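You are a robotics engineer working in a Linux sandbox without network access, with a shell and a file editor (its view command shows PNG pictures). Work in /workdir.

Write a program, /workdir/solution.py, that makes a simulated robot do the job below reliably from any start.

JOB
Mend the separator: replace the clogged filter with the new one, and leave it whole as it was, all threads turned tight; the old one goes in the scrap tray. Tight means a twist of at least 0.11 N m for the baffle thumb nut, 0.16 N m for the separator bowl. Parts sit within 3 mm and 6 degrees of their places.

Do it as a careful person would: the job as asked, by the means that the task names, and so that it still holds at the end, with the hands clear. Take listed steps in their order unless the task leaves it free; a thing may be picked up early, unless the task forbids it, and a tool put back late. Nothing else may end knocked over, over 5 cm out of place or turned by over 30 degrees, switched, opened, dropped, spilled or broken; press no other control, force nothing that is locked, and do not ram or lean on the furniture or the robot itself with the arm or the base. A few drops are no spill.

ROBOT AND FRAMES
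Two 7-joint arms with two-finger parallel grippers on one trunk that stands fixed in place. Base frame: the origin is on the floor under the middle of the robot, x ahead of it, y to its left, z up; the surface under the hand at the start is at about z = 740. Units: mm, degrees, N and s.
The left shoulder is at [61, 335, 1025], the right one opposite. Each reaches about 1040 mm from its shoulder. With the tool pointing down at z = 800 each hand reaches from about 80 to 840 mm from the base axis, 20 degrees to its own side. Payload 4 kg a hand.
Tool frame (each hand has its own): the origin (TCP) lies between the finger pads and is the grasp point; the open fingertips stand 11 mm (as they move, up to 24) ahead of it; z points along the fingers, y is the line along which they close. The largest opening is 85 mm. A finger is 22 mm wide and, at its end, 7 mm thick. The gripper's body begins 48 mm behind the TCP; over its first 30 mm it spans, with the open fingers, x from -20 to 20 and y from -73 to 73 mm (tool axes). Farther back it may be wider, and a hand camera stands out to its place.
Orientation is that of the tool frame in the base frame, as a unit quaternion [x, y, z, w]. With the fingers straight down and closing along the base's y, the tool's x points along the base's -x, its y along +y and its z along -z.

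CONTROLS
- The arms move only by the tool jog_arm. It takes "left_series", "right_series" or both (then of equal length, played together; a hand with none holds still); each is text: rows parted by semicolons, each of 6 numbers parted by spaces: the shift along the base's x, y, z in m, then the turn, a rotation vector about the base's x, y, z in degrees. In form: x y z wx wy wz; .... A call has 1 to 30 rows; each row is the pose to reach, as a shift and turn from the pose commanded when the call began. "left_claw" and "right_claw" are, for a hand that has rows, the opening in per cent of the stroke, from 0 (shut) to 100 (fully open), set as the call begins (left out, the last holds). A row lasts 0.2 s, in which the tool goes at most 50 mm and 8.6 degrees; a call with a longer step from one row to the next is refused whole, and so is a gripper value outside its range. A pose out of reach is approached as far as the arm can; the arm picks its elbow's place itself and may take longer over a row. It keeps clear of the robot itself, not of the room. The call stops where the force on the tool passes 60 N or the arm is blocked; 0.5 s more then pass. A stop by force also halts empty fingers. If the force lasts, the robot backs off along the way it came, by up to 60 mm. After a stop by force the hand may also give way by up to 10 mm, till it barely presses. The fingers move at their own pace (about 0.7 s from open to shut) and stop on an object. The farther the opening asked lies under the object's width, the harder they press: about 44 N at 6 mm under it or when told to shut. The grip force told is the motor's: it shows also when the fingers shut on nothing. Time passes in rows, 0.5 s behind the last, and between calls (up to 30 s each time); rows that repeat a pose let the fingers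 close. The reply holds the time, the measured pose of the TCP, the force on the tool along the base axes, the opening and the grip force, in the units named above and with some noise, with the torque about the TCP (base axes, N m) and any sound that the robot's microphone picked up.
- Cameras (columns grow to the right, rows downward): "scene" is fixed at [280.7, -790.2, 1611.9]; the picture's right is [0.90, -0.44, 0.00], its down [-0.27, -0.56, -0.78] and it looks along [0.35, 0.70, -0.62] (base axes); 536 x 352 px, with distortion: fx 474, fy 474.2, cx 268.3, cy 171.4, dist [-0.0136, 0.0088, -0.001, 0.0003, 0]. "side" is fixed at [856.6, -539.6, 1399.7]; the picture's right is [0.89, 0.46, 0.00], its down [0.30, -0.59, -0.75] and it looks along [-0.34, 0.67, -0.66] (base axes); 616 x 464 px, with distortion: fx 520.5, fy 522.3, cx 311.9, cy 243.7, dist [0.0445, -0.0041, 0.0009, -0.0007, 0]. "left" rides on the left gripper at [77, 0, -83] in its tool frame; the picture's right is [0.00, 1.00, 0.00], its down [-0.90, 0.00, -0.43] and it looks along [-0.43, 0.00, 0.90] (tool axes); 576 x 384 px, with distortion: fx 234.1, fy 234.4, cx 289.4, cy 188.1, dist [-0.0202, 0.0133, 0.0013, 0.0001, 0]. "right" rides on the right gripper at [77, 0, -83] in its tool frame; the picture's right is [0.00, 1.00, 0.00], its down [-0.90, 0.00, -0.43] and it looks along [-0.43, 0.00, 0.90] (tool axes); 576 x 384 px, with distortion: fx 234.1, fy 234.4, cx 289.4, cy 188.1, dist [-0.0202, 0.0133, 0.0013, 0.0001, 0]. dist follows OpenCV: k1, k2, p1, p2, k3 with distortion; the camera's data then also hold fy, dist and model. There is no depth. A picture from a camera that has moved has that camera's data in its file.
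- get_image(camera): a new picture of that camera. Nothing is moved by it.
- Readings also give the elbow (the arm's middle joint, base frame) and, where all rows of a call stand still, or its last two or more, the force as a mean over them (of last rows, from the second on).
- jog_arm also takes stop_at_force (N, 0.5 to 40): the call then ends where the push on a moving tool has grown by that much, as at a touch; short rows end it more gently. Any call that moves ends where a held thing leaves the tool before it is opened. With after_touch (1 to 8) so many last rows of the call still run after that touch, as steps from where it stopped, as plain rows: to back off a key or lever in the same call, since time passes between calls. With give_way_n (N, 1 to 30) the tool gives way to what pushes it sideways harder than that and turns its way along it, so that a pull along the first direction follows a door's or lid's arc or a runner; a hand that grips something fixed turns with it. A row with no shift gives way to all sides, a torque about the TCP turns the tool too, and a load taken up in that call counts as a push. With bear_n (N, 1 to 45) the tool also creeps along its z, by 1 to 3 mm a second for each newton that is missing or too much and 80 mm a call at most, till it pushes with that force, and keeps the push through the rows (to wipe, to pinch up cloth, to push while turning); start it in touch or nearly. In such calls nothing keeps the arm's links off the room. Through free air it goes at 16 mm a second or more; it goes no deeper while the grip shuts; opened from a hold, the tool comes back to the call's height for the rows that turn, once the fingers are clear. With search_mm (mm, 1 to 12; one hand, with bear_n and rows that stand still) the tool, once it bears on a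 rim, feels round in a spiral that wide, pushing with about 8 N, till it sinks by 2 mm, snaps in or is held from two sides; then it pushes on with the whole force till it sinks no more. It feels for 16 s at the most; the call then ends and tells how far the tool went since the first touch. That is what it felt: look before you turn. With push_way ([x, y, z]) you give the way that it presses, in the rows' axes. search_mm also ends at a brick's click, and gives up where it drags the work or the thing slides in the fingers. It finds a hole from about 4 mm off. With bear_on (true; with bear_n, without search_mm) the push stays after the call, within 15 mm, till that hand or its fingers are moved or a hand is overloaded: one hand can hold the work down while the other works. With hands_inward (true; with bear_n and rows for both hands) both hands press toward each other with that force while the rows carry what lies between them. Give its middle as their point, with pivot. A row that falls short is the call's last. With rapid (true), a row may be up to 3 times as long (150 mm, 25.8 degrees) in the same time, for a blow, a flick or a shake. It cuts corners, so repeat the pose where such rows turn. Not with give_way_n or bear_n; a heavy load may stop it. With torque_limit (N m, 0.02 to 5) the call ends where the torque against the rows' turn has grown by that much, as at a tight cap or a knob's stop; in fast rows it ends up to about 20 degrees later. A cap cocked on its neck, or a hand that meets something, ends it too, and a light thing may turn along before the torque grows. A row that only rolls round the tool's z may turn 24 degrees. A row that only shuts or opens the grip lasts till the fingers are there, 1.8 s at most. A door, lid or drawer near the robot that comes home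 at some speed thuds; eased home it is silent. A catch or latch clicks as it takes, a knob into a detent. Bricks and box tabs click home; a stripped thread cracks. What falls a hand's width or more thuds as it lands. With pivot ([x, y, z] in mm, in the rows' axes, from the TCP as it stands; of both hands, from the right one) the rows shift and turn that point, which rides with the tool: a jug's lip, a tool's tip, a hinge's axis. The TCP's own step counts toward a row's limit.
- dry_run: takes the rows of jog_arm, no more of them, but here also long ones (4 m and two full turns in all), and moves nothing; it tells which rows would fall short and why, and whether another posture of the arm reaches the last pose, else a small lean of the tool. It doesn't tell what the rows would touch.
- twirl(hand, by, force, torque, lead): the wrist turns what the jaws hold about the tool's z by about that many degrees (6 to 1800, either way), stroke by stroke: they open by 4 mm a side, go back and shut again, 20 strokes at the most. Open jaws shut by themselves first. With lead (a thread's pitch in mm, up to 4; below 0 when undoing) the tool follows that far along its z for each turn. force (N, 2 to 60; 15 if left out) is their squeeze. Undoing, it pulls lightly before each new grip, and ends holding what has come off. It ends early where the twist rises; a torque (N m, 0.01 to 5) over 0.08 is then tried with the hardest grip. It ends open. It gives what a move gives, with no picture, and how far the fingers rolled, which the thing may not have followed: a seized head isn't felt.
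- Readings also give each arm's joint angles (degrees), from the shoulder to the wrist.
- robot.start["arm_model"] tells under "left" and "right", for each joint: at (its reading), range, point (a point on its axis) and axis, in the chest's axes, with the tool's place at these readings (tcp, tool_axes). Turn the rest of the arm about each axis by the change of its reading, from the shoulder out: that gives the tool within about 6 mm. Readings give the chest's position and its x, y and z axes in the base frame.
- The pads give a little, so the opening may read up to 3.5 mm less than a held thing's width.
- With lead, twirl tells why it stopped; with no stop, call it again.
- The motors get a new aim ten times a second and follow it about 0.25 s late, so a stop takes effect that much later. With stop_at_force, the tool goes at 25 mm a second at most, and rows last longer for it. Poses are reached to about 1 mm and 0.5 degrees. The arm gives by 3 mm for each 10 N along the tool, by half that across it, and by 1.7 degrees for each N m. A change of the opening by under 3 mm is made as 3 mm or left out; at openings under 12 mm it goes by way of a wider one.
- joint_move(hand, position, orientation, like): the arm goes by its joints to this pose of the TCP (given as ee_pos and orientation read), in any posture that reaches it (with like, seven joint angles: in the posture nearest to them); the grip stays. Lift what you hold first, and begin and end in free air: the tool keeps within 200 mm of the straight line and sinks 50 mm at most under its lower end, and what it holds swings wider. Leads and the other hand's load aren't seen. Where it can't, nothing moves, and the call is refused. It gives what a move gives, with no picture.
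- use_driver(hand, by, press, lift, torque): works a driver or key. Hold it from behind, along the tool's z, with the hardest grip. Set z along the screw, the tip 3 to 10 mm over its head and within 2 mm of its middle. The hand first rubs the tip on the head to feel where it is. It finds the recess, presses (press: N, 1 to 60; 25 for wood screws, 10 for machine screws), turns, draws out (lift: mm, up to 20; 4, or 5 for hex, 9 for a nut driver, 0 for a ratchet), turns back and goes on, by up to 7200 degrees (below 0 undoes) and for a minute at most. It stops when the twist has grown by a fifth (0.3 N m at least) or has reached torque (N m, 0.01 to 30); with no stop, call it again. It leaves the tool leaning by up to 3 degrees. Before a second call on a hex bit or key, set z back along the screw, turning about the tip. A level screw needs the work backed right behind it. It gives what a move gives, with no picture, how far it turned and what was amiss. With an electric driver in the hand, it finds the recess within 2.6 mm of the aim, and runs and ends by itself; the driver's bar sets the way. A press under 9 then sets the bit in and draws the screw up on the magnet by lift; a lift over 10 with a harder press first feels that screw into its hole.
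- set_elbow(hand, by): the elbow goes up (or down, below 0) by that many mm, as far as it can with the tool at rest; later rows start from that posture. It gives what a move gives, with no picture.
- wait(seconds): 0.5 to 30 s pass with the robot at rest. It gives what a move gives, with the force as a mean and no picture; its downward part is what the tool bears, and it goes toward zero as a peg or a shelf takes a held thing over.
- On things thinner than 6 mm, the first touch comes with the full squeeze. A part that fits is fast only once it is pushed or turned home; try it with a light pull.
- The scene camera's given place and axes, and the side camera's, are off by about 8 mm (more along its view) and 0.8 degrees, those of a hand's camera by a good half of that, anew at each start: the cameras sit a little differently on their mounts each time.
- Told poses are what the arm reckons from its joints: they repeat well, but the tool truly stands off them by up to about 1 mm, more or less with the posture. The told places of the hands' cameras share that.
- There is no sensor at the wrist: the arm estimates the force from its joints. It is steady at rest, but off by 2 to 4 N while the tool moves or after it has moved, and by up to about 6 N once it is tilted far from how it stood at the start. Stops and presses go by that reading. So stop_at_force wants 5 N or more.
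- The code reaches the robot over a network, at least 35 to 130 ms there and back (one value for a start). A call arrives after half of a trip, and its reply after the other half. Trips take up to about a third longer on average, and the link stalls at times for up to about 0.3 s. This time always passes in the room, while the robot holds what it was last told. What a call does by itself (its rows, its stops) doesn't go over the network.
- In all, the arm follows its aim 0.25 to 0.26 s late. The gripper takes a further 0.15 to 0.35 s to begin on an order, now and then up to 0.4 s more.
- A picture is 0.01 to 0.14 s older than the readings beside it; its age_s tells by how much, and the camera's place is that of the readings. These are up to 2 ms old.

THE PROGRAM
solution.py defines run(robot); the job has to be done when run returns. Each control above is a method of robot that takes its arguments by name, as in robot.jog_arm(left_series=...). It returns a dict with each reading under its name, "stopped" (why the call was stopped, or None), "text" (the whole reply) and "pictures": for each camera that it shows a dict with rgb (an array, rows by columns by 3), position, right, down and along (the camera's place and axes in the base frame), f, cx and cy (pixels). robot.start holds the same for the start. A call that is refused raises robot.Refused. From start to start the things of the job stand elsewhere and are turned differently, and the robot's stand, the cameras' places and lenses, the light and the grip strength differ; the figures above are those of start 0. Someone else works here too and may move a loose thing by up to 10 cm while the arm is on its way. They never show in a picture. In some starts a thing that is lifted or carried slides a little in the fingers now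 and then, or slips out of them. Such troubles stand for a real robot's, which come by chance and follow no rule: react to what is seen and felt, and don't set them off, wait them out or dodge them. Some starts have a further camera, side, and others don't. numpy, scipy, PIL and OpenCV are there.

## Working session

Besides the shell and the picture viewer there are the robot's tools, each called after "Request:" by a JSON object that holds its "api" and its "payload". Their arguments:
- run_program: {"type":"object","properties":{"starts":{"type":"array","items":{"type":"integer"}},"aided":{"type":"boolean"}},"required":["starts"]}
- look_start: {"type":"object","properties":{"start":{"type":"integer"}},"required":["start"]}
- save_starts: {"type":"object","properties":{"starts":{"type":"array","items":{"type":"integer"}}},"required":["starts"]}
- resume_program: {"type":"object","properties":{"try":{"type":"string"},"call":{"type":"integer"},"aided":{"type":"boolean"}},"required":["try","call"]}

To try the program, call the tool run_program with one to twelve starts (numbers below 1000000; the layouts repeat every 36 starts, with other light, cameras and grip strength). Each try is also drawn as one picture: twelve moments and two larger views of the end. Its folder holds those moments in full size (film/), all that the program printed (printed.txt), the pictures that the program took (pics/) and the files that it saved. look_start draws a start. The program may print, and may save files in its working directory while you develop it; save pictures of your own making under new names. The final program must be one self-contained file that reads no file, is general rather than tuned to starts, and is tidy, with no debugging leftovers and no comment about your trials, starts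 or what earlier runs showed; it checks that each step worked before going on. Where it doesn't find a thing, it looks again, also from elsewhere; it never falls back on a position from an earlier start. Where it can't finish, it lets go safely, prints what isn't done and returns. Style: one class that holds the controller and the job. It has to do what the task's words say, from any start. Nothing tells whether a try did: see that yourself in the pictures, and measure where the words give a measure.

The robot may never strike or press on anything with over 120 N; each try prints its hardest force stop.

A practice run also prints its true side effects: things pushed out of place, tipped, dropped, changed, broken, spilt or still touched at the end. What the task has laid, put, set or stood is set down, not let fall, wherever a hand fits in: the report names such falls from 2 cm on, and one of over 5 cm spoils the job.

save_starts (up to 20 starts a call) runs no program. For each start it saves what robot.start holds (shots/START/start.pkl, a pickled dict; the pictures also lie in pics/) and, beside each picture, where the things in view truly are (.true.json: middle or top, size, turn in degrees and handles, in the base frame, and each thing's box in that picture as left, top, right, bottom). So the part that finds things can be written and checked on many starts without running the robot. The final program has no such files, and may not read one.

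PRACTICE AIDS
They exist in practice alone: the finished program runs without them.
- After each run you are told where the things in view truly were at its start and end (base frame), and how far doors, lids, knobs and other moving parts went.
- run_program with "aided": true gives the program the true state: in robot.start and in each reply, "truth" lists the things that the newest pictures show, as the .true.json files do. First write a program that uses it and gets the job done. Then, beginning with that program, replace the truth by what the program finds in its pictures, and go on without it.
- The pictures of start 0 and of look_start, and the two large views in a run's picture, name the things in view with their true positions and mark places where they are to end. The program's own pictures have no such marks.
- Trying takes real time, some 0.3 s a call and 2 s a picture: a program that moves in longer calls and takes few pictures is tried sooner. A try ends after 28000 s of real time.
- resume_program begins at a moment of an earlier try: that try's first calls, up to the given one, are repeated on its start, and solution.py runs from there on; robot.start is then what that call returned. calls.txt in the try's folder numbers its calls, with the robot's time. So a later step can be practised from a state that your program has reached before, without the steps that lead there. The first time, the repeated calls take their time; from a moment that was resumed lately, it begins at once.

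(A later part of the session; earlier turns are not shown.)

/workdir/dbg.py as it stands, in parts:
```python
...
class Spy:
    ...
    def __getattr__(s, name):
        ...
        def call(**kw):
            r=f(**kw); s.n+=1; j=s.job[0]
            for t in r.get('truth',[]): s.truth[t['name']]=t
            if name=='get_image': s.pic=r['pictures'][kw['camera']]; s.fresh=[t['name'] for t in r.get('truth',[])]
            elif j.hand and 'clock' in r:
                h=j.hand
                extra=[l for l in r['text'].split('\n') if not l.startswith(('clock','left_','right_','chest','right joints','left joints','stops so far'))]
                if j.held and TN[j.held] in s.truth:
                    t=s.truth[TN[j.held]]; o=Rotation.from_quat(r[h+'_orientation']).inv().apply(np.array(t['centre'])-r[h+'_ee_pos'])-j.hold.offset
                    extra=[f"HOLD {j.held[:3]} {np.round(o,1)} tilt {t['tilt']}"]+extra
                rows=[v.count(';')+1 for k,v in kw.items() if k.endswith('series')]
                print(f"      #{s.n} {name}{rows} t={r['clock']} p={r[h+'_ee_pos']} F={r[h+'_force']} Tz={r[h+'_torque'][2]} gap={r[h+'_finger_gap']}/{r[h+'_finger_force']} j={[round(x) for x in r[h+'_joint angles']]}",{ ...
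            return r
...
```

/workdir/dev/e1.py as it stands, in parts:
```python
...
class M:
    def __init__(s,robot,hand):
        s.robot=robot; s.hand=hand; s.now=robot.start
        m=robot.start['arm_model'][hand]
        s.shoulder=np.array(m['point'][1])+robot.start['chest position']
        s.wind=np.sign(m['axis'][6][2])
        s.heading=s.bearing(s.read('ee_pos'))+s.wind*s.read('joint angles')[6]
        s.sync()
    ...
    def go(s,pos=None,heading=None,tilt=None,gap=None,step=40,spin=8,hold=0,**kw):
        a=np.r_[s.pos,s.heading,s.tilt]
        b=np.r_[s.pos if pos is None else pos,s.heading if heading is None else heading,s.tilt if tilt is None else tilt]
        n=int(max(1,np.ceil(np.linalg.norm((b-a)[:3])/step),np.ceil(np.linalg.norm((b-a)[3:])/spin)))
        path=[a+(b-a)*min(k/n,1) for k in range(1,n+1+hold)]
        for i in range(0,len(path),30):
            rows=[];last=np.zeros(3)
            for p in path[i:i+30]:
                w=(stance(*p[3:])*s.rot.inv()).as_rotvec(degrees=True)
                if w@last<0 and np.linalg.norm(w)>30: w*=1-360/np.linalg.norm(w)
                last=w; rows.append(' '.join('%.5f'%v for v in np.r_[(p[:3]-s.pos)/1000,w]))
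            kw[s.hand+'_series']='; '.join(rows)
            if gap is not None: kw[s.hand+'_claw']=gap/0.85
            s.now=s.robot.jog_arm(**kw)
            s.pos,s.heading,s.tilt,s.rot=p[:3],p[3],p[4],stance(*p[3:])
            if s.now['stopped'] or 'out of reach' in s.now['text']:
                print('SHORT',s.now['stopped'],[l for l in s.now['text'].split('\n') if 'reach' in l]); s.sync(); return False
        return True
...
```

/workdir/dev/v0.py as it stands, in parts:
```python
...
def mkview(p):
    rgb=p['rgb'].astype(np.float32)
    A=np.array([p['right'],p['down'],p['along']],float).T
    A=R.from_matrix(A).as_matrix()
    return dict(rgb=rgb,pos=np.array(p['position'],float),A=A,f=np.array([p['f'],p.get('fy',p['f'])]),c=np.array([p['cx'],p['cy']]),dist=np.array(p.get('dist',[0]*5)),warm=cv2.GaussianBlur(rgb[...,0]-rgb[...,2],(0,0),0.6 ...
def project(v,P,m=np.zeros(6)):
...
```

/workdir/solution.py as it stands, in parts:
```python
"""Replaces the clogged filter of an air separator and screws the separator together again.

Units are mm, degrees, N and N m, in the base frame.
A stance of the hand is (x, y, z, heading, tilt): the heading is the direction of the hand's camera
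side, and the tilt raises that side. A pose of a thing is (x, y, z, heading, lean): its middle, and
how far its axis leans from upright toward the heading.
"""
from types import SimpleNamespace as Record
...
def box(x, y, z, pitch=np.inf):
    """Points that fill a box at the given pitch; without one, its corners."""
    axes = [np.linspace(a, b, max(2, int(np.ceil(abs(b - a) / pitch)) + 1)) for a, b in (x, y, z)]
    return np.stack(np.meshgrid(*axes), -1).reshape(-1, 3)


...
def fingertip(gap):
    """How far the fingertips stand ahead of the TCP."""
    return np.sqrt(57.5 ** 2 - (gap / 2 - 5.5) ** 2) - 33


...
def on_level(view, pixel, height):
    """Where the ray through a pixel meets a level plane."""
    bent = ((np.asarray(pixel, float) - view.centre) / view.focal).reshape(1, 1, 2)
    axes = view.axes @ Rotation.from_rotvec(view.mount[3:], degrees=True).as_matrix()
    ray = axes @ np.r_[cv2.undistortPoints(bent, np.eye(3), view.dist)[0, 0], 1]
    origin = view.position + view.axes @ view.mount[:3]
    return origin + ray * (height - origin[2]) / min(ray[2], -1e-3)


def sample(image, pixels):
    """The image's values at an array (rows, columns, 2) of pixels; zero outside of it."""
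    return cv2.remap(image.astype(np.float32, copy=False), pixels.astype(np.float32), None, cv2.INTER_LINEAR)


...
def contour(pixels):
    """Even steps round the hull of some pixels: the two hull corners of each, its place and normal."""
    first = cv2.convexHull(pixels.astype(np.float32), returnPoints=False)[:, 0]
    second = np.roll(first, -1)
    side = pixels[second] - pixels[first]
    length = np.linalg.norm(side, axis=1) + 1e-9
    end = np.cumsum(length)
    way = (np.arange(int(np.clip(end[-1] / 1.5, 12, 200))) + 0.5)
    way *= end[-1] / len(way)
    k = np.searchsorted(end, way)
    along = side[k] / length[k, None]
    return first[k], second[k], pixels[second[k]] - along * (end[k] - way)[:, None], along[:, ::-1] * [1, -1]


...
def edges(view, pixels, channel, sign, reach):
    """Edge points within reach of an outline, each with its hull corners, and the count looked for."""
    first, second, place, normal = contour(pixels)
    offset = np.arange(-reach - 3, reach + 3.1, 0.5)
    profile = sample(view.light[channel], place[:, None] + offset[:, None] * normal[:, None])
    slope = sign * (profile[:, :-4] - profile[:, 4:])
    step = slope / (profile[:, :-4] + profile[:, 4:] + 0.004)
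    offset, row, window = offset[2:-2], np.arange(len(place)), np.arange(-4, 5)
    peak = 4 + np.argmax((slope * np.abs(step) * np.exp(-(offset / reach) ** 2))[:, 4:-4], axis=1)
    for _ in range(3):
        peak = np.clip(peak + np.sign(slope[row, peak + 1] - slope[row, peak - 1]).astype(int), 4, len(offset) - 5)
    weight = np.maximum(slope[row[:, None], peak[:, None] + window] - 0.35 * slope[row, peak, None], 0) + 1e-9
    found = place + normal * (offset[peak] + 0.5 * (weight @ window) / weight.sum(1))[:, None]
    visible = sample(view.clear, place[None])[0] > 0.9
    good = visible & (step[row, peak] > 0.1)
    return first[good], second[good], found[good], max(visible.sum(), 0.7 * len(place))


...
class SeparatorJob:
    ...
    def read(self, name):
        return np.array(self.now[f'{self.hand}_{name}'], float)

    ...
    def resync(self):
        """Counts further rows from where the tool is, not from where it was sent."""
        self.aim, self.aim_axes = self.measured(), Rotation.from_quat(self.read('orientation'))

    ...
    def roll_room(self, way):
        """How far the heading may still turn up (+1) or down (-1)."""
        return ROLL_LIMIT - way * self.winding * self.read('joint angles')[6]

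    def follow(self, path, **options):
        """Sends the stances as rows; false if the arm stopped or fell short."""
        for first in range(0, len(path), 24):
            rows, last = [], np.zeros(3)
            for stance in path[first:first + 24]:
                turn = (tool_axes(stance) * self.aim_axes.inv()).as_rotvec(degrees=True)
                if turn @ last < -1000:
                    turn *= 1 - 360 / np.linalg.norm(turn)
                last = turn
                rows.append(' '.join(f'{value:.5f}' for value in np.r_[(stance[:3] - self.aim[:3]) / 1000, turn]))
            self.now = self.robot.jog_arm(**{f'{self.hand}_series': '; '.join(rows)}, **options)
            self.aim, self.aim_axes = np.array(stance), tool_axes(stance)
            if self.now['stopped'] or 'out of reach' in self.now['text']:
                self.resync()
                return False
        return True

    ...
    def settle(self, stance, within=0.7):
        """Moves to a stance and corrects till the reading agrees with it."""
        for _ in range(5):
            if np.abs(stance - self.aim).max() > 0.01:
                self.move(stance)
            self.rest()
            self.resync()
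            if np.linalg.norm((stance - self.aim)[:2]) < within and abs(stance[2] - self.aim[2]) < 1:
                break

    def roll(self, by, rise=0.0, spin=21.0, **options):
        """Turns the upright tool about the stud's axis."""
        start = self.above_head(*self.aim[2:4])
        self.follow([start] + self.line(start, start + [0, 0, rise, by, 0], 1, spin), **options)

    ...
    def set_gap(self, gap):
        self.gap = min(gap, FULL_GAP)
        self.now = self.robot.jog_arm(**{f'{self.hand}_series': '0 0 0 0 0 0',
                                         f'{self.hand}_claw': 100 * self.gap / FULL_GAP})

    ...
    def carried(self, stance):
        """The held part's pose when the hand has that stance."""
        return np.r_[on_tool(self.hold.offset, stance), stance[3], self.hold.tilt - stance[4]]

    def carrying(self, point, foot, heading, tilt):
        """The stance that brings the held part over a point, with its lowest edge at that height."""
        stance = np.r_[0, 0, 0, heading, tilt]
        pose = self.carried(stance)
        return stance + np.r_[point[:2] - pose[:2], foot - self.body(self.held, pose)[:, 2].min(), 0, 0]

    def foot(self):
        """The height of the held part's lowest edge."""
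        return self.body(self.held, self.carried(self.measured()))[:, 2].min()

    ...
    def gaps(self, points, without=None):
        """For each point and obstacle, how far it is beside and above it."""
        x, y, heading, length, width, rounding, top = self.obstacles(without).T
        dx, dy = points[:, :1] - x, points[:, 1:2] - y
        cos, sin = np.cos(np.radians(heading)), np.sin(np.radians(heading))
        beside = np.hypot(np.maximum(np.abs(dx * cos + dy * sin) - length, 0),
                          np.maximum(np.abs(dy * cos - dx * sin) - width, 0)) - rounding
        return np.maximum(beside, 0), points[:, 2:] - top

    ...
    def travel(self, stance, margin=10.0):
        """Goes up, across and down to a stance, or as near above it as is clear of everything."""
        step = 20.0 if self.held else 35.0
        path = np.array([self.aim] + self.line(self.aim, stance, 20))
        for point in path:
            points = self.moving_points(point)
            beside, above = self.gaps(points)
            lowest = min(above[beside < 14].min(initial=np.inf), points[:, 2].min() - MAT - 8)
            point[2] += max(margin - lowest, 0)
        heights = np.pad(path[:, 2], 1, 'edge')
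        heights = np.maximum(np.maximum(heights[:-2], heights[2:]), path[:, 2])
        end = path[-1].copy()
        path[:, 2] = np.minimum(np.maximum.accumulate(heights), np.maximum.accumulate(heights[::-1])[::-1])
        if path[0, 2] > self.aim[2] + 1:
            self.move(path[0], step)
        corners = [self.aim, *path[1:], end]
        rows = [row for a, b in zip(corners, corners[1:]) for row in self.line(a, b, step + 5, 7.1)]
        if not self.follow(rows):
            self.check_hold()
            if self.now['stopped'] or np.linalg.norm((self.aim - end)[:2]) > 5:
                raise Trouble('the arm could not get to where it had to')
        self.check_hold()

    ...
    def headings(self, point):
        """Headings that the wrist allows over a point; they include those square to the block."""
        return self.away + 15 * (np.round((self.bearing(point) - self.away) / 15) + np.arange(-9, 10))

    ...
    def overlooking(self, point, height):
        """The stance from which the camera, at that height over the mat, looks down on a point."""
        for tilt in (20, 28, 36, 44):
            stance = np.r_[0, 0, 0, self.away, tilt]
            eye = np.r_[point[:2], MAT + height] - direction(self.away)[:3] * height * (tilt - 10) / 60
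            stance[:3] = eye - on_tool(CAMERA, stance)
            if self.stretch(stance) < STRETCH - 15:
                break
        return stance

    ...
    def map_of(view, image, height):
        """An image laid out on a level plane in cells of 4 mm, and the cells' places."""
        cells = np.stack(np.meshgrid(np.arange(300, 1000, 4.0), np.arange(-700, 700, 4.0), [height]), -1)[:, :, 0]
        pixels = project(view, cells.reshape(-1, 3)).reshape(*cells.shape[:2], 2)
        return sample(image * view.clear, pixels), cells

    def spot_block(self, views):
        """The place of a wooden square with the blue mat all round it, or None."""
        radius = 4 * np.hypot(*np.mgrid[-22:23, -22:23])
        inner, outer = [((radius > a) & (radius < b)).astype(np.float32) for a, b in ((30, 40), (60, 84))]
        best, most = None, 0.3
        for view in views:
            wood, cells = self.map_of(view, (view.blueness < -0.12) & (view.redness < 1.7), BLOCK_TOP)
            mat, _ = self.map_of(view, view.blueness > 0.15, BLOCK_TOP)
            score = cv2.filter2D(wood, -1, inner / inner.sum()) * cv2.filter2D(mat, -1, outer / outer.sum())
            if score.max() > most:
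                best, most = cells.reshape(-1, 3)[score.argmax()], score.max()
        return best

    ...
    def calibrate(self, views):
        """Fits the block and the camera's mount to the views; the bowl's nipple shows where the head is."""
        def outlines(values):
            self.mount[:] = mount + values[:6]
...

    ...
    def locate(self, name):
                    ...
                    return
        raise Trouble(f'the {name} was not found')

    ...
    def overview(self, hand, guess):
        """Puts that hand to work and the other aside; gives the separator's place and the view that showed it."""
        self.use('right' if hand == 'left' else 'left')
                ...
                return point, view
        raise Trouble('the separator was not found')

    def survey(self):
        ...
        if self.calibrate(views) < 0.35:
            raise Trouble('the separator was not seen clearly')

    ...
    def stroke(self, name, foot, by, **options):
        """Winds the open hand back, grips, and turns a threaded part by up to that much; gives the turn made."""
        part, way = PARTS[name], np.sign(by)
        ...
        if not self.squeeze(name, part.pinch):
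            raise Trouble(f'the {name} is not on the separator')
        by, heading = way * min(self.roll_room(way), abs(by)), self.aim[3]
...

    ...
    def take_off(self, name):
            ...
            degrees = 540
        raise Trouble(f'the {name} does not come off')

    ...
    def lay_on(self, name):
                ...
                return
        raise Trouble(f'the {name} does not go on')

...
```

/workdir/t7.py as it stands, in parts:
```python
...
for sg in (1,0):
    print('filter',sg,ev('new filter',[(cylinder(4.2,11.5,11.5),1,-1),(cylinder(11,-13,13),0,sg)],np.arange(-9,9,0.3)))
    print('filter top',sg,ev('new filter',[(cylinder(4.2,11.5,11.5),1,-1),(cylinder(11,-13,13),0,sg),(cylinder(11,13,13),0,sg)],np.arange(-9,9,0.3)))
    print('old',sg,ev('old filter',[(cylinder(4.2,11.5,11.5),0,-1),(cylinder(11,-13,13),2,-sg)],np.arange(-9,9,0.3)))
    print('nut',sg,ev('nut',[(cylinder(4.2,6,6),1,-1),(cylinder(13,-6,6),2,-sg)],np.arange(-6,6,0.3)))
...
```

View /workdir/pics/stud.png

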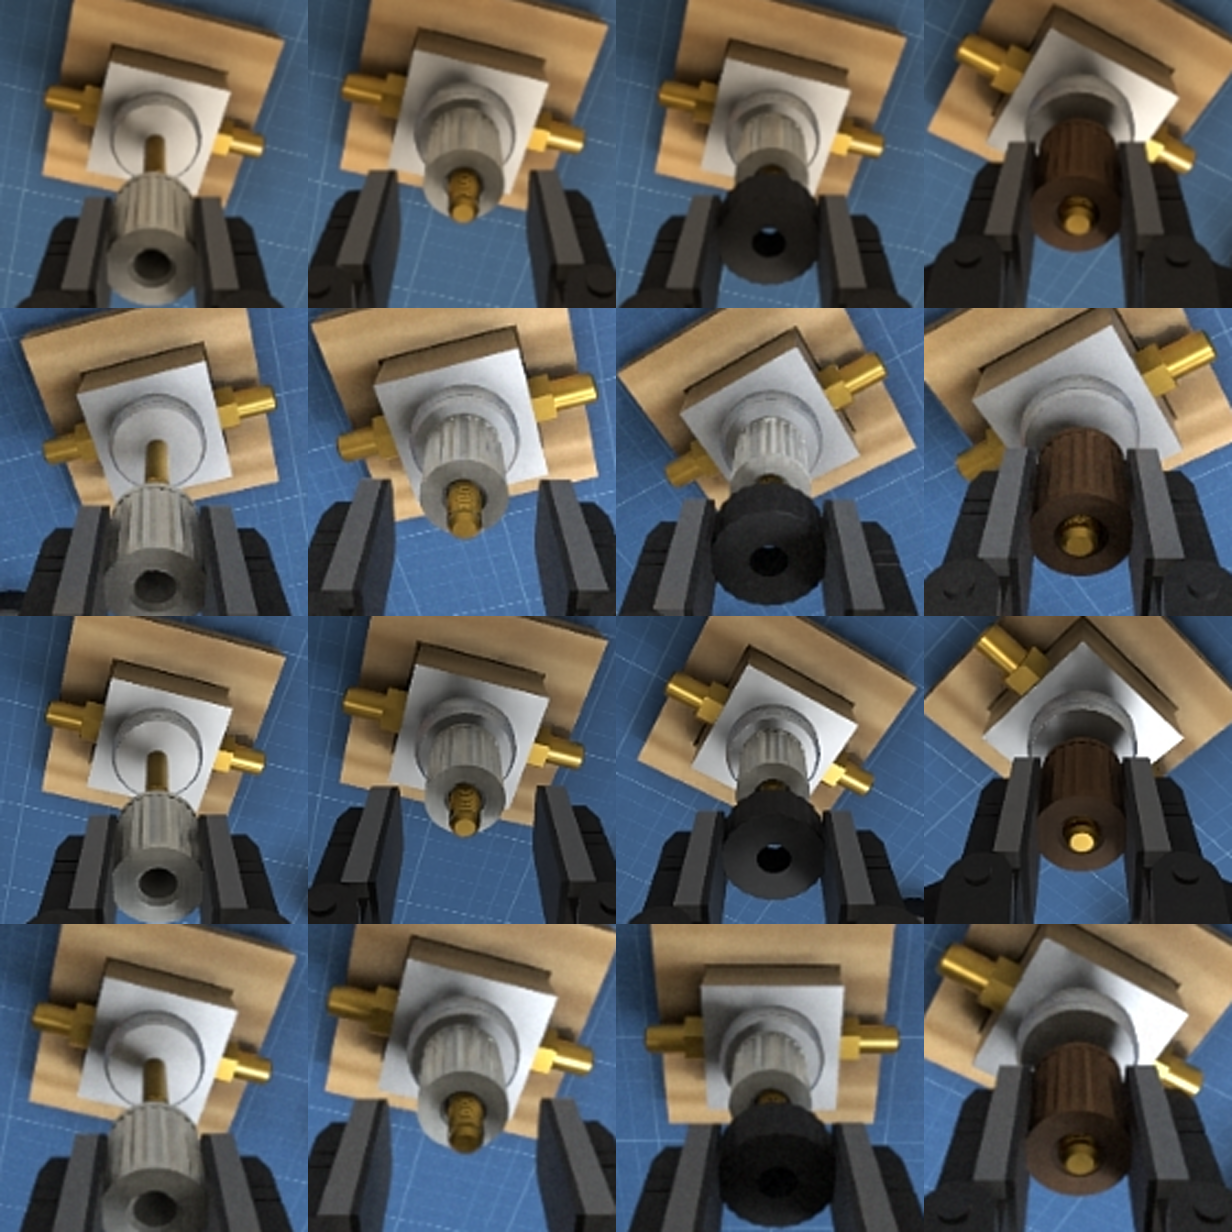

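```bash
cd /workdir; cat > main.py <<'EOF'
"""Replaces the clogged filter of an air separator and screws the separator together again.

Units are mm, degrees, N and N m, in the base frame.
A stance of the hand is (x, y, z, heading, tilt): the heading is the direction of the hand's camera
side, and the tilt raises that side. A pose of a thing is (x, y, z, heading, lean): its middle, and
how far its axis leans from upright toward the heading.
"""
from types import SimpleNamespace as Record

import cv2
import numpy as np
from scipy.optimize import least_squares
from scipy.spatial.transform import Rotation

# Heights of the work place and of the separator's head, which lies loose in a wooden block.
TABLE = 740.0
MAT = TABLE + 8
TRAY_FLOOR, TRAY_RIM = MAT + 4, MAT + 22
BLOCK_TOP, PORT_AXIS, HEAD_TOP, BOSS_TOP, STUD_TOP = MAT + 16, MAT + 26, MAT + 36, MAT + 46, MAT + 84

# The arm: from the TCP back to the wrist, the longest stretch to the wrist, the last joint's range.
WRIST, STRETCH, ROLL_LIMIT = 309.5, 733.0, 166.0
# The hand: its camera's place, the tilts that keep it off the table, its widest gap, its longest turn.
CAMERA = np.array([77.0, 0.0, -83.0])
LEAST_TILT, MOST_TILT = -35, 55
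FULL_GAP, STROKE = 85.0, 280.0

UP = np.array([0.0, 0.0, 1.0, 0.0, 0.0])
# Channels of a view; the last two are the weaker and the stronger of the first two.
RED, BLUE, WEAKER, STRONGER = range(4)


# ---- solids

def cylinder(radius, low, high):
    angle = np.linspace(0, 2 * np.pi, 32, endpoint=False)
    rim = radius * np.c_[np.cos(angle), np.sin(angle)]
    return np.vstack([np.c_[rim, np.full(32, z)] for z in (low, high)])


def box(x, y, z, pitch=np.inf):
    """Points that fill a box at the given pitch; without one, its corners."""
    axes = [np.linspace(a, b, max(2, int(np.ceil(abs(b - a) / pitch)) + 1)) for a, b in (x, y, z)]
    return np.stack(np.meshgrid(*axes), -1).reshape(-1, 3)


def fingertip(gap):
    """How far the fingertips stand ahead of the TCP."""
    return np.sqrt(57.5 ** 2 - (gap / 2 - 5.5) ** 2) - 33


def finger_solids(gap, pitch=np.inf):
    tip, half = fingertip(gap), gap / 2
    finger = [box((-11, 11), (half, half + 8), (tip, tip - 38), pitch),
              box((-11, 11), (half + 8, half + 14), (tip - 20, tip - 38), pitch),
              box((-20, 20), (half - 3, half + 30), (tip - 38, -50), pitch)]
    return finger + [solid * [1, -1, 1] for solid in finger] + [box((-20, 20), (-73, 73), (-48, -70), pitch)]


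def hand_points(gap):
    body = [box((-56, 45), (-45, 45), (-82, -240), 25), box((68, 104), (-15, 15), (-77, -115), 15)]
    return np.vstack(finger_solids(gap, 13) + body)


# An outline is (points of a convex solid, channel, +1 if the solid is the brighter side).
BLOCK_FACE = (box((-40.1, 40.1), (-40.1, 40.1), (0, 0)), RED, 1)
HEAD_FACE = (box((-22, 22), (-22, 22), (0, 0)), BLUE, 1)
PORTS = [(cylinder(5, 30 * side, 43 * side)[:, ::-1] + [0, 0, PORT_AXIS - HEAD_TOP], BLUE, -1) for side in (1, -1)]
NIPPLE = (cylinder(4.5, 26.9, 35.1), BLUE, -1)

# grip: height of the pads' hold over the foot; seat: of the foot when in place; rest: when only laid on.
PARTS = {
    'bowl': Record(radius=21.5, width=40, height=70.5, grip=21, seat=HEAD_TOP, rest=HEAD_TOP + 4.3,
                   pitch=1.5, tight=0.16, outlines=[(cylinder(21.5, -35.2, -22.2), STRONGER, -1), NIPPLE]),
    'nut': Record(radius=13, width=26, height=12, grip=9.5, seat=STUD_TOP - 12, rest=STUD_TOP - 4.5,
                  pitch=1.25, tight=0.11, outlines=[(cylinder(13, -6, 6), STRONGER, -1)]),
    'old filter': Record(radius=11, width=22, height=26, grip=15, seat=BOSS_TOP, rest=BOSS_TOP,
                         pitch=0, outlines=[(cylinder(11, -13, 13), STRONGER, -1)]),
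    'new filter': Record(radius=11, width=22, height=26, grip=15, seat=BOSS_TOP, rest=BOSS_TOP,
                         pitch=0, outlines=[(cylinder(11, -13, 13), WEAKER, 1)]),
}


# ---- stances and poses

def nearest_turn(angle, reference):
    return reference + (angle - reference + 180) % 360 - 180


def direction(heading):
    return np.array([np.cos(np.radians(heading)), np.sin(np.radians(heading)), 0, 0, 0])


def apart(first, second):
    """The level distance between two points."""
    return np.hypot(first[0] - second[0], first[1] - second[1])


def line(start, end, step, spin=7.0):
    way = end - start
    count = int(np.ceil(max(np.linalg.norm(way[:3]) / step, np.linalg.norm(way[3:]) / spin, 1)))
    return list(np.linspace(start, end, count + 1)[1:])


def tool_axes(stance):
    return Rotation.from_euler('ZYX', [stance[3], -stance[4], 180], degrees=True)


def on_tool(points, stance):
    return tool_axes(stance).apply(points) + stance[:3]


def on_thing(points, pose):
    return Rotation.from_euler('ZY', pose[3:], degrees=True).apply(points) + pose[:3]


def body(name, pose):
    part = PARTS[name]
    return on_thing(cylinder(part.radius, -part.height / 2, part.height / 2), pose)


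def upright(name, point, foot):
    return np.r_[point[:2], foot + PARTS[name].height / 2, 0, 0]


def resting(name, pose, floor):
    """The pose in which a part comes to rest on a floor when it is let go."""
    part = PARTS[name]
    if abs(pose[4]) > 45:
        return np.r_[pose[:2], floor + part.radius, pose[3] + 180 * (pose[4] < 0), 90]
    return upright(name, on_thing([0, 0, -part.height / 2], pose), floor)


def upright_tilt(pose, stance):
    """The tilt of the hand at which a part that is gripped in that pose and stance stands upright."""
    return stance[4] + pose[4] * np.sign(direction(pose[3]) @ direction(stance[3]))


def off_floor(name, stance, floor):
    """Raises a stance till the fingertips, shut on a part, are clear of a floor."""
    tip = fingertip(PARTS[name].width)
    return stance + UP * max(floor + 1.5 - on_tool([[11, 0, tip], [-11, 0, tip]], stance)[:, 2].min(), 0)


def gripping(name, pose, heading, tilt):
    """The stance that has the pads on a resting part."""
    part, stance = PARTS[name], np.r_[0, 0, 0, heading, tilt]
    hold = on_thing([0, 0, part.grip - part.height / 2], pose)
    stance[:3] = hold - on_tool([0, 0, fingertip(part.width) - 8], stance)
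    return off_floor(name, stance, body(name, pose)[:, 2].min())


# ---- pictures

def view_of(picture, mount):
    """A picture with its camera; mount is the shift and turn by which the camera sits off its told place."""
    rgb = np.asarray(picture['rgb'], np.float32)
    light = cv2.split(cv2.GaussianBlur((rgb / 255) ** 2.2, (0, 0), 0.6))[::2]
    red, green, blue = cv2.split(cv2.GaussianBlur(rgb, (0, 0), 0.8))
    blueness = (blue - red) / (blue + red + 10)
    mat = blueness >= min(0.15, blueness.max())
    clear = np.zeros(red.shape, np.float32)
    clear[4:-4, 4:-4] = 1
    axes = Rotation.from_matrix(np.array([picture[name] for name in ('right', 'down', 'along')]).T).as_matrix()
    return Record(light=[*light, np.minimum(*light), np.maximum(*light)], clear=clear, mat=mat,
                  tint=blueness - np.median(blueness[mat]) + 0.33, redness=red / (green + 5),
                  shade=red / (np.median(green[mat]) + 1), position=np.array(picture['position'], float),
                  axes=axes, mount=mount, focal=np.array([picture['f'], picture.get('fy', picture['f'])]),
                  centre=np.array([picture['cx'], picture['cy']]),
                  dist=np.array(picture.get('dist', np.zeros(5)), float))


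def camera_of(view):
    return (view.position + view.axes @ view.mount[:3],
            view.axes @ Rotation.from_rotvec(view.mount[3:], degrees=True).as_matrix())


def project(view, points):
    origin, axes = camera_of(view)
    local = (points - origin) @ axes
    x, y = np.clip(local[:, :2] / np.maximum(local[:, 2:], 1), -3, 3).T
    k1, k2, p1, p2, k3 = view.dist
    r = x * x + y * y
    gain = 1 + r * (k1 + r * (k2 + r * k3))
    bent = np.c_[x * gain + 2 * p1 * x * y + p2 * (r + 2 * x * x), y * gain + 2 * p2 * x * y + p1 * (r + 2 * y * y)]
    return bent * view.focal + view.centre


def on_level(view, pixel, height):
    """Where the ray through a pixel meets a level plane."""
    origin, axes = camera_of(view)
    bent = ((np.asarray(pixel, float) - view.centre) / view.focal).reshape(1, 1, 2)
    ray = axes @ np.r_[cv2.undistortPoints(bent, np.eye(3), view.dist)[0, 0], 1]
    return origin + ray * (height - origin[2]) / min(ray[2], -1e-3)


def sample(image, pixels):
    """The image's values at an array (rows, columns, 2) of pixels; zero outside of it."""
    return cv2.remap(image.astype(np.float32, copy=False), pixels.astype(np.float32), None, cv2.INTER_LINEAR)


def map_of(view, image, height):
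    """An image laid out on a level plane in cells of 4 mm, and the cells' places."""
    cells = np.stack(np.meshgrid(np.arange(300, 1000, 4.0), np.arange(-700, 700, 4.0), [height]), -1)[:, :, 0]
    pixels = project(view, cells.reshape(-1, 3)).reshape(*cells.shape[:2], 2)
    return sample(image * view.clear, pixels), cells


def paint(mask, pixels, grow=0):
    hull = np.round(cv2.convexHull(pixels.astype(np.float32)) * 8).astype(np.int32)
    cv2.fillConvexPoly(mask, hull, 1, shift=3)
    if grow:
        cv2.polylines(mask, [hull], True, 1, 2 * grow, shift=3)
    return mask


def covered(view, solids, grow=0):
    """The pixels that some convex solids take up."""
    mask = np.zeros(view.clear.shape, np.uint8)
    for solid in solids:
        paint(mask, project(view, solid), grow)
    return mask > 0


def contour(pixels):
    """Even steps round the hull of some pixels: the two hull corners of each, its place and normal."""
    first = cv2.convexHull(pixels.astype(np.float32), returnPoints=False)[:, 0]
    second = np.roll(first, -1)
    side = pixels[second] - pixels[first]
    length = np.linalg.norm(side, axis=1) + 1e-9
    end = np.cumsum(length)
    way = np.arange(int(np.clip(end[-1] / 1.5, 12, 200))) + 0.5
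    way *= end[-1] / len(way)
    k = np.searchsorted(end, way)
    along = side[k] / length[k, None]
    return first[k], second[k], pixels[second[k]] - along * (end[k] - way)[:, None], along[:, ::-1] * [1, -1]


def contrast(view, outlines, pose):
    """How well the outlines of a thing divide the picture, from -1 to 1 for each."""
    total = 0
    for points, channel, sign in outlines:
        _, _, place, normal = contour(project(view, on_thing(points, pose)))
        inner, outer = sample(view.light[channel], np.stack([place - 1.5 * normal, place + 1.5 * normal]))
        total += np.clip(sign * 2.5 * (inner - outer) / (inner + outer + 0.004), -1, 1).mean()
    return total


def edges(view, pixels, channel, sign, reach):
    """Edge points within reach of an outline, each with its hull corners, and the count looked for."""
    first, second, place, normal = contour(pixels)
    offset = np.arange(-reach - 3, reach + 3.1, 0.5)
    profile = sample(view.light[channel], place[:, None] + offset[:, None] * normal[:, None])
    slope = sign * (profile[:, :-4] - profile[:, 4:])
    step = slope / (profile[:, :-4] + profile[:, 4:] + 0.004)
    offset, row, window = offset[2:-2], np.arange(len(place)), np.arange(-4, 5)
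    peak = 4 + np.argmax((slope * np.abs(step) * np.exp(-(offset / reach) ** 2))[:, 4:-4], axis=1)
    for _ in range(3):
        peak = np.clip(peak + np.sign(slope[row, peak + 1] - slope[row, peak - 1]).astype(int), 4, len(offset) - 5)
    weight = np.maximum(slope[row[:, None], peak[:, None] + window] - 0.35 * slope[row, peak, None], 0) + 1e-9
    found = place + normal * (offset[peak] + 0.5 * (weight @ window) / weight.sum(1))[:, None]
    visible = sample(view.clear, place[None])[0] > 0.9
    good = visible & (step[row, peak] > 0.1)
    return first[good], second[good], found[good], max(visible.sum(), 0.7 * len(place))


def distances(pixels, first, second, found):
    side, way = pixels[second] - pixels[first], found - pixels[first]
    return (way[:, 0] * side[:, 1] - way[:, 1] * side[:, 0]) / (np.linalg.norm(side, axis=1) + 1e-9)


def fit(views, things, spread, reaches):
    """Finds the changes that lay things(changes), a list of (outline, pose), on the edges in the views.

    Also gives the support: the share of the outlines that then lies on an edge.
    """
    def drawn(values):
        placed = things(values)
        return [(view, project(view, on_thing(points, pose)), *colour)
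                for view in views for (points, *colour), pose in placed]

    def misfit(values):
        return np.concatenate([distances(outline[1], *mark[:3]) for outline, mark in zip(drawn(values), marks)]
                              + [values / spread])

    changes = np.zeros(len(spread))
    for reach in reaches:
        marks = [edges(*outline, reach) for outline in drawn(changes)]
        result = least_squares(misfit, changes, loss='soft_l1' if reach > 3 else 'cauchy', f_scale=reach / 4,
                               ftol=1e-4, max_nfev=20)
        changes = result.x
    return changes, (np.abs(result.fun[:-len(spread)]) < 1).sum() / max(sum(mark[3] for mark in marks), 30)


def coloured_as(name, view, pose):
    """Whether the colours within a part's silhouette are that part's."""
    inside = covered(view, [body(name, pose)]) & (view.clear > 0)
    if inside.sum() < 20:
        return False
    tint, shade = np.median(view.tint[inside]), np.percentile(view.shade[inside], 80)
    return {'old filter': tint < -0.15 and 1.2 < np.median(view.redness[inside]) < 2.1,
            'new filter': abs(tint) < 0.16 and shade > 0.85,
            'nut': abs(tint) < 0.16 and shade < 1.1,
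            'bowl': tint > -0.15}[name]


def confirm(name, view, pose, spread=(10, 10, 0, 10)):
    """Refines a part's pose by about the spread in x, y, z and heading; also gives the support for it."""
    free = np.flatnonzero(spread[:4 if pose[4] else 3])
    freedoms = np.eye(5)[free]
    changes, support = fit([view], lambda values: [(outline, pose + values @ freedoms)
                                                   for outline in PARTS[name].outlines],
                           np.array(spread, float)[free], (6, 3, 2))
    pose = pose + changes @ freedoms
    return pose, support * coloured_as(name, view, pose)


def matched(name, view, evidence, pose):
    """Shifts a pose to where its silhouette covers most evidence; gives the share covered and the pose."""
    pixels = project(view, body(name, pose))
    corner = np.floor(pixels.min(0)).astype(int)
    size = np.minimum(np.ceil(pixels.max(0)).astype(int) - corner + 1, 300)
    slack = int(size.max() * 0.6)
    shape = paint(np.zeros(size[::-1], np.uint8), pixels - corner).astype(np.float32)
    patch = sample(evidence, np.stack(np.meshgrid(*[np.arange(-slack, n + slack) for n in size]), -1) + corner)
    _, amount, _, shift = cv2.minMaxLoc(cv2.matchTemplate(patch, shape, cv2.TM_CCORR))
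    middle = project(view, pose[None, :3])[0] + shift - slack
    return amount / (shape.sum() + 1), np.r_[on_level(view, middle, pose[2]), pose[3:]]


def spot_block(views):
    """The place of a wooden square with the blue mat all round it, or None."""
    radius = 4 * np.hypot(*np.mgrid[-22:23, -22:23])
    inner, outer = [((radius > a) & (radius < b)).astype(np.float32) for a, b in ((30, 40), (60, 84))]
    best, most = None, 0.3
    for view in views:
        wood, cells = map_of(view, (view.tint < -0.1) & (view.redness < 1.7), BLOCK_TOP)
        mat, _ = map_of(view, view.mat, BLOCK_TOP)
        score = cv2.filter2D(wood, -1, inner / inner.sum()) * cv2.filter2D(mat, -1, outer / outer.sum())
        if score.max() > most:
            best, most = cells.reshape(-1, 3)[score.argmax()], score.max()
    return best


def spot_tray(view):
    """The pose of the red tray, or None if the view doesn't show most of it."""
    red, cells = map_of(view, view.redness > 2.1, TRAY_RIM - 4)
    closed = cv2.morphologyEx((red > 0.5).astype(np.uint8), cv2.MORPH_CLOSE, np.ones((5, 5)))
    count, labels, stats, _ = cv2.connectedComponentsWithStats(closed)
    if count < 2:
        return None
    places = cells[labels == 1 + stats[1:, cv2.CC_STAT_AREA].argmax()][:, :2]
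    middle, size, angle = cv2.minAreaRect(places.astype(np.float32))
    if 100 < max(size) < 145 and 70 < min(size) < 112:
        return np.r_[middle, TRAY_RIM, angle + 90 * (size[1] > size[0]), 0]
    return None


class SeparatorJob:
    """Drives one arm through the job while the other stands aside.

    A step that goes wrong raises RuntimeError; it is then begun again after a new look at its part.
    """

    def __init__(self, robot):
        self.robot, self.now = robot, robot.start
        self.hand = self.shoulder = self.winding = self.aim = self.aim_axes = None
        self.mount = np.zeros(6)
        self.block = self.head = self.tray = self.mat_edges = None
        self.away = 0.0
        self.poses = {}
        self.held = self.hold = None

    # ---- the arm

    def read(self, name):
        return np.array(self.now[f'{self.hand}_{name}'], float)

    def use(self, hand):
        model = self.robot.start['arm_model'][hand]
        self.hand = hand
        self.shoulder = np.array(model['point'][1]) + self.robot.start['chest position']
        self.winding = np.sign(model['axis'][6][2])
        self.resync()

    def bearing(self, point):
        return np.degrees(np.arctan2(point[1] - self.shoulder[1], point[0] - self.shoulder[0]))

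    def stretch(self, stance):
        return np.linalg.norm(on_tool([0, 0, -WRIST], stance) - self.shoulder)

    def roll_room(self, way):
        """How far the heading may still turn up (+1) or down (-1)."""
        return ROLL_LIMIT - way * self.winding * self.read('joint angles')[6]

    def headings(self, point):
        """Headings that the wrist allows over a point; they include those square to the block."""
        return self.away + 15 * (np.round((self.bearing(point) - self.away) / 15) + np.arange(-9, 10))

    def measured(self):
        position, side = self.read('ee_pos'), Rotation.from_quat(self.read('orientation')).apply([1, 0, 0])
        wound = self.bearing(position) + self.winding * self.read('joint angles')[6]
        heading = nearest_turn(np.degrees(np.arctan2(side[1], side[0])), wound)
        return np.r_[position, heading, np.degrees(np.arcsin(side[2]))]

    def resync(self):
        """Counts further rows from where the tool is, not from where it was sent."""
        self.aim, self.aim_axes = self.measured(), Rotation.from_quat(self.read('orientation'))

    def rest(self):
        self.now = self.robot.wait(seconds=0.5)

    def follow(self, path, **options):
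        """Sends the stances as rows; false if the arm stopped or fell well short."""
        for first in range(0, len(path), 24):
            rows, last = [], np.zeros(3)
            for stance in path[first:first + 24]:
                turn = (tool_axes(stance) * self.aim_axes.inv()).as_rotvec(degrees=True)
                if turn @ last < -1000:
                    turn *= 1 - 360 / np.linalg.norm(turn)
                last = turn
                rows.append(' '.join(f'{value:.5f}' for value in np.r_[(stance[:3] - self.aim[:3]) / 1000, turn]))
            self.now = self.robot.jog_arm(**{f'{self.hand}_series': '; '.join(rows)}, **options)
            self.aim, self.aim_axes = np.array(stance), tool_axes(stance)
            failed = self.now['stopped'] or np.linalg.norm(self.measured() - stance) > 10
            if failed or 'out of reach' in self.now['text']:
                self.resync()
            if failed:
                return False
        return True

    def move(self, stance, step=20.0, **options):
        done = self.follow(line(self.aim, stance, step), **options)
        self.check_hold()
        return done

    def settle(self, stance, within=0.7):
        """Moves to a stance and corrects till the reading agrees with it."""
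        for _ in range(5):
            if np.abs(stance - self.aim).max() > 0.01:
                self.move(stance)
            self.rest()
            self.resync()
            if apart(stance, self.aim) < within and abs(stance[2] - self.aim[2]) < 1:
                break

    def lower(self, depth):
        """Goes down till the tool touches something twice at one height; false if it doesn't within that depth."""
        goal, touch = self.aim - depth * UP, np.inf
        while not self.move(goal, 1.5, stop_at_force=6):
            if touch - self.aim[2] < 1:
                return True
            touch = self.aim[2]
        return False

    def reach_down(self, stance):
        """Brings the open fingers straight down round a part."""
        self.settle(np.r_[stance[:2], self.aim[2], stance[3:]])
        if not any(self.move(stance, 5, stop_at_force=8) for _ in range(2)):
            raise RuntimeError('the fingers met something on their way down')
        self.settle(stance)

    def stand(self, stance):
        """Brings the arm to a stance by its joints, with its elbow up and its wrist unwound."""
        bearing = self.bearing(stance)
        like = [self.winding * bearing, 25, 0, 80, 0, 70, self.winding * (stance[3] - bearing)]
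        self.now = self.robot.joint_move(hand=self.hand, position=list(stance[:3]),
                                         orientation=list(tool_axes(stance).as_quat()), like=like)
        self.resync()

    # ---- the grip

    def set_gap(self, gap):
        self.now = self.robot.jog_arm(**{f'{self.hand}_series': '0 0 0 0 0 0',
                                         f'{self.hand}_claw': 100 * min(gap / FULL_GAP, 1)})

    def grips(self, name):
        if self.read('finger_force') < 5:
            self.rest()
        return abs(self.read('finger_gap') - PARTS[name].width) < 4.5

    def squeeze(self, name):
        self.set_gap(PARTS[name].width - 10)
        if not self.grips(name):
            self.rest()
            if not self.grips(name):
                raise RuntimeError(f'the fingers did not close on the {name}')

    def take(self, name, pose):
        """Counts the gripped part, which is at that pose, as riding between the fingers."""
        stance = self.measured()
        offset = tool_axes(stance).inv().apply(pose[:3] - stance[:3]) * [1, 0, 1]
        self.held, self.hold = name, Record(offset=offset, tilt=upright_tilt(pose, stance))
        del self.poses[name]

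    def release(self, floor):
        name, self.held = self.held, None
        self.poses[name] = resting(name, self.carried(self.measured()), floor)
        self.set_gap(PARTS[name].width + 12)

    def check_hold(self):
        name = self.held
        if name and not self.grips(name):
            self.release(MAT)
            raise RuntimeError(f'the {name} slipped out of the fingers')

    def carried(self, stance):
        """The held part's pose when the hand has that stance."""
        return np.r_[on_tool(self.hold.offset, stance), stance[3], self.hold.tilt - stance[4]]

    def carrying(self, point, foot, heading, tilt):
        """The stance that brings the held part over a point, with its lowest edge at that height."""
        stance = np.r_[0, 0, 0, heading, tilt]
        pose = self.carried(stance)
        return stance + np.r_[point[:2] - pose[:2], foot - body(self.held, pose)[:, 2].min(), 0, 0]

    def foot(self):
        """The height of the held part's lowest edge."""
        return body(self.held, self.carried(self.measured()))[:, 2].min()

    # ---- finding a way among the things on the table

    def on_stud(self, pose):
        return apart(pose, self.head) < 6 and body('nut', pose)[:, 2].max() > BOSS_TOP

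    def in_tray(self, point):
        return self.tray is not None and all(abs((point[:2] - self.tray[:2]) @ direction(self.tray[3] + turn)[:2]) < half
                                             for turn, half in ((0, 58), (90, 43)))

    def beyond(self, points):
        """How far points lie behind the separator, across the mat."""
        return (points[..., :2] - self.block[:2]) @ direction(self.away)[:2]

    def floor_at(self, point):
        if self.in_tray(point):
            return TRAY_FLOOR
        return MAT if self.mat_edges[0] < self.beyond(point) < self.mat_edges[1] else TABLE

    def obstacles(self, without):
        """Rounded boxes: x, y, heading, half length, half width, rounding, top. The leaflet is a stair of them."""
        at = self.block[[0, 1, 3]]
        boxes = [[*at, 40, 40, 0, BLOCK_TOP], [*at, 43, 8, 0, PORT_AXIS + 8], [*at, 22, 22, 0, HEAD_TOP],
                 [*at, 0, 0, 16, BOSS_TOP], [*at, 0, 0, 4, STUD_TOP]]
        for level in range(1, 7):
            middle = self.block + direction(self.away) * (self.mat_edges[1] + 80 + 28 * level)
            boxes.append([*middle[:2], self.away, 100, 260, 0, MAT + 45 * level])
        if self.tray is not None:
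            for side, out, half in ((0, 58, 45), (90, 43, 60), (180, 58, 45), (270, 43, 60)):
                middle = self.tray + out * direction(self.tray[3] + side)
                boxes.append([*middle[:2], self.tray[3] + side, 1, half, 3, TRAY_RIM])
        for name, pose in self.poses.items():
            if name != without:
                part = PARTS[name]
                shape = (part.height / 2, part.radius, 0) if pose[4] else (0, 0, part.radius)
                boxes.append([*pose[:2], pose[3], *shape, body(name, pose)[:, 2].max()])
        return np.array(boxes)

    def gaps(self, points, without=None):
        """For each point and obstacle, how far it is beside and above it."""
        x, y, heading, length, width, rounding, top = self.obstacles(without).T
        dx, dy = points[:, :1] - x, points[:, 1:2] - y
        cos, sin = np.cos(np.radians(heading)), np.sin(np.radians(heading))
        beside = np.hypot(np.maximum(np.abs(dx * cos + dy * sin) - length, 0),
                          np.maximum(np.abs(dy * cos - dx * sin) - width, 0)) - rounding
        return np.maximum(beside, 0), np.maximum(points[:, 2:] - top, -np.inf)

    def moving_points(self, stance, gap):
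        points = on_tool(hand_points(gap), stance)
        return np.vstack([points, body(self.held, self.carried(stance))]) if self.held else points

    def travel(self, stance, margin=8.0):
        """Goes up, across and down to a stance, or as near above it as is clear, also if a held part slides."""
        step = 25.0 if self.held else 40.0
        margin += 0.2 * PARTS[self.held].height if self.held else 0
        path = np.array([self.aim] + line(self.aim, stance, 20))
        for point in path:
            points = self.moving_points(point, float(self.read('finger_gap')))
            beside, above = self.gaps(points)
            lowest = min(above[beside < 14].min(initial=np.inf), points[:, 2].min() - MAT - 12)
            point[2] += max(margin - lowest, 0)
        heights = np.pad(path[:, 2], 1, 'edge')
        heights = np.maximum(np.maximum(heights[:-2], heights[2:]), path[:, 2])
        end = path[-1].copy()
        path[:, 2] = np.minimum(np.maximum.accumulate(heights), np.maximum.accumulate(heights[::-1])[::-1])
        if path[0, 2] > self.aim[2] + 1:
            self.move(path[0])
        corners = [self.aim, *path[1:], end]
        arrived = self.follow([row for a, b in zip(corners, corners[1:]) for row in line(a, b, step, 7.1)])
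        self.check_hold()
        if not arrived:
            raise RuntimeError('the arm could not get to where it had to')

    def best_stance(self, name, options):
        """Of some (cost, stance) for handling a part, the stance that is in reach, clear and least awkward."""
        best, least = None, np.inf
        for cost, stance in sorted(options, key=lambda option: option[0]):
            turn = abs(stance[3] - self.bearing(stance))
            if cost > least or turn > 140 or self.stretch(stance) > STRETCH:
                continue
            cost += 0.02 * (turn + abs(stance[3] - self.aim[3])) + max(self.stretch(stance + 60 * UP) - 715, 0)
            if cost < least:
                beside, above = self.gaps(self.moving_points(stance, PARTS[name].width + 12), name)
                clearance = np.hypot(beside, np.maximum(above, 0)).min()
                cost += 60 / np.clip(clearance, 0.1, 15) - 4
                if clearance > 1.5 and cost < least:
                    best, least = stance, cost
        if best is None:
            raise RuntimeError(f'there is no room to handle the {name}')
        return best

    def free_spots(self, name):
        """Some (cost, point) on the mat near the separator where a part can stand and be gripped again."""
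        spots = []
        for distance in range(95, 200, 15):
            for turn in range(0, 360, 15):
                point = self.block + distance * direction(self.away + turn)
                inside = min(self.beyond(point) - self.mat_edges[0], self.mat_edges[1] - self.beyond(point))
                room = self.gaps(point[None, :3])[0].min() - PARTS[name].radius
                stretch = self.stretch(np.r_[point[:2], MAT + 80, 0, 0])
                lack = max(55 - room, 0) + max(45 - inside, 0) + max(stretch - 690, 0)
                if not self.in_tray(point):
                    spots.append((0.1 * (distance + 0.2 * (stretch + apart(point, self.aim)) + 4 * lack), point))
        return sorted(spots, key=lambda spot: spot[0])[:6]

    def above_head(self, height, heading):
        return np.r_[self.head[:2], height, heading, 0]

    def overlooking(self, point, height, turn=0):
        """The stance from which the camera, at that height over the mat, looks down on a point."""
        for tilt in (20, 28, 36, 44):
            stance = np.r_[0, 0, 0, self.away + turn, tilt]
            eye = np.r_[point[:2], MAT + height] - direction(stance[3])[:3] * height * (tilt - 10) / 60
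            stance[:3] = eye - on_tool(CAMERA, stance)
            if self.stretch(stance) < STRETCH - 15:
                break
        return stance

    # ---- seeing

    def look(self):
        """A view from the hand at rest, in which the fingers and a held part count as hiding what is behind them."""
        self.rest()
        self.check_hold()
        view = view_of(self.robot.get_image(camera=self.hand)['pictures'][self.hand], self.mount)
        solids = [on_tool(solid, self.measured()) for solid in finger_solids(float(self.read('finger_gap')))]
        if self.held:
            solids.append(body(self.held, self.carried(self.measured())))
        view.clear[covered(view, solids, 3)] = 0
        return view

    def calibrate(self, views):
        """Fits the block and the camera's mount to the views; the bowl's nipple shows where the head is."""
        def things(values):
            self.mount[:] = mount + values[:6]
            block = self.block + [*values[6:8], 0, values[8], 0]
            return [(BLOCK_FACE, block), (NIPPLE, upright('bowl', block[:2] + values[9:], HEAD_TOP))]

        mount = self.mount.copy()
        changes, support = fit(views, things, np.array([4, 4, 8, 0.4, 0.4, 0.4, 20, 20, 10, 0.5, 0.5]),
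                               (12, 6, 3, 2, 2))
        if support < 0.3:
            raise RuntimeError('the separator was not seen clearly')
        (_, self.block), (_, bowl) = things(changes)
        self.head = np.r_[bowl[:2], HEAD_TOP, self.block[3], 0]

    def refind_head(self, view):
        """Follows small shifts of the mat, and of the head in its block."""
        def things(values):
            block = self.block + [*values[:2], 0, values[2], 0]
            return [(BLOCK_FACE, block), (HEAD_FACE, block + [*values[3:5], HEAD_TOP - BLOCK_TOP, values[5], 0])]

        changes, support = fit([view], things, np.array([5, 5, 3, 0.2, 0.2, 0.7]), (6, 3, 2))
        if support > 0.3:
            (_, self.block), (_, self.head) = things(changes)

    def head_lifted(self, view):
        return max(range(11), key=lambda rise: contrast(view, [HEAD_FACE, *PORTS], self.head + rise * UP)) > 3

    def seen_on_stud(self, name, view):
        """The height of a part's foot if the view shows it on the head, else None."""
        part = PARTS[name]
        if name == 'new filter':
            shank = covered(view, [on_thing(cylinder(4, 14, 28), self.head)])
            return part.seat if np.mean(view.tint[shank] < -0.25) < 0.15 else None
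        poses = [upright(name, self.head, foot) for foot in np.arange(part.seat - 1, part.rest + 7)]
        pose = max(poses, key=lambda pose: contrast(view, part.outlines, pose))
        pose, support = confirm(name, view, pose, (0.3, 0.3, 5))
        return pose[2] - part.height / 2 if support > 0.35 and apart(pose, self.head) < 4 else None

    def spot_part(self, name, view, most):
        """The pose of a loose part, standing or lying, if the view shows it with more support than that."""
        part, mat = PARTS[name], view.mat.astype(np.float32)
        if name == 'old filter':
            mask = (view.tint < 0) & (view.redness > 1.15) & (view.redness < 2.1) & (view.shade < 1.3)
        else:
            level = cv2.blur(view.tint * mat, (91, 91)) / np.maximum(cv2.blur(mat, (91, 91)), 1e-3)
            mask = (view.tint < np.maximum(level - 0.12, 0.12)) & (view.tint > -0.16)
        solids = [on_thing(box(*sides), self.block) for sides in (
            ((-41, 41), (-41, 41), (-16, 0)), ((-44, 44), (-8, 8), (2, 18)),
            ((-23, 23), (-23, 23), (0, 30)), ((-4, 4), (-4, 4), (0, STUD_TOP - BLOCK_TOP)))]
        solids += [body(other, pose) for other, pose in self.poses.items() if self.on_stud(pose)]
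        unknown = (view.clear == 0) | covered(view, solids, 1)
        mask = cv2.morphologyEx((mask & ~unknown).astype(np.uint8), cv2.MORPH_OPEN, np.ones((3, 3)))
        evidence = np.where(unknown, 0, mask - 0.5).astype(np.float32)
        count, _, stats, middles = cv2.connectedComponentsWithStats(mask)
        best = None
        for k in range(1, count):
            point = on_level(view, middles[k], MAT + part.radius)
            if apart(point, self.block) > 480 or not -300 < self.beyond(point) < self.mat_edges[1] + 25:
                continue
            floor = self.floor_at(point)
            standing = upright(name, point, floor)
            area = cv2.contourArea(cv2.convexHull(project(view, body(name, standing)).astype(np.float32)))
            if not 0.3 * area < stats[k, cv2.CC_STAT_AREA] < 3 * area:
                continue
            lying = [matched(name, view, evidence, resting(name, np.r_[point, turn, 90], floor))
                     for turn in range(0, 360 if name == 'bowl' else 180, 15)]
            lying.sort(key=lambda match: -match[0])
            for share, pose in [matched(name, view, evidence, standing)] + lying[:4 if name == 'bowl' else 2]:
                pose, support = confirm(name, view, pose) if share > 0.08 else (pose, 0)
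                support += 0.05 * (pose[4] == 0)
                if support > most:
                    best, most = pose, support
        return best

    def note_loose_things(self, view):
        """Updates the places of the tray and of the loose parts; it takes a clear sight to overrule a known one."""
        tray = spot_tray(view)
        if tray is not None:
            self.tray = tray
        for name in PARTS:
            known = self.poses.get(name)
            if name == self.held or known is not None and (self.on_stud(known) or confirm(name, view, known)[1] > 0.4):
                continue
            pose = self.spot_part(name, view, 0.45 if known is None else 0.7)
            if pose is not None:
                self.poses[name] = pose

    def recheck(self, name):
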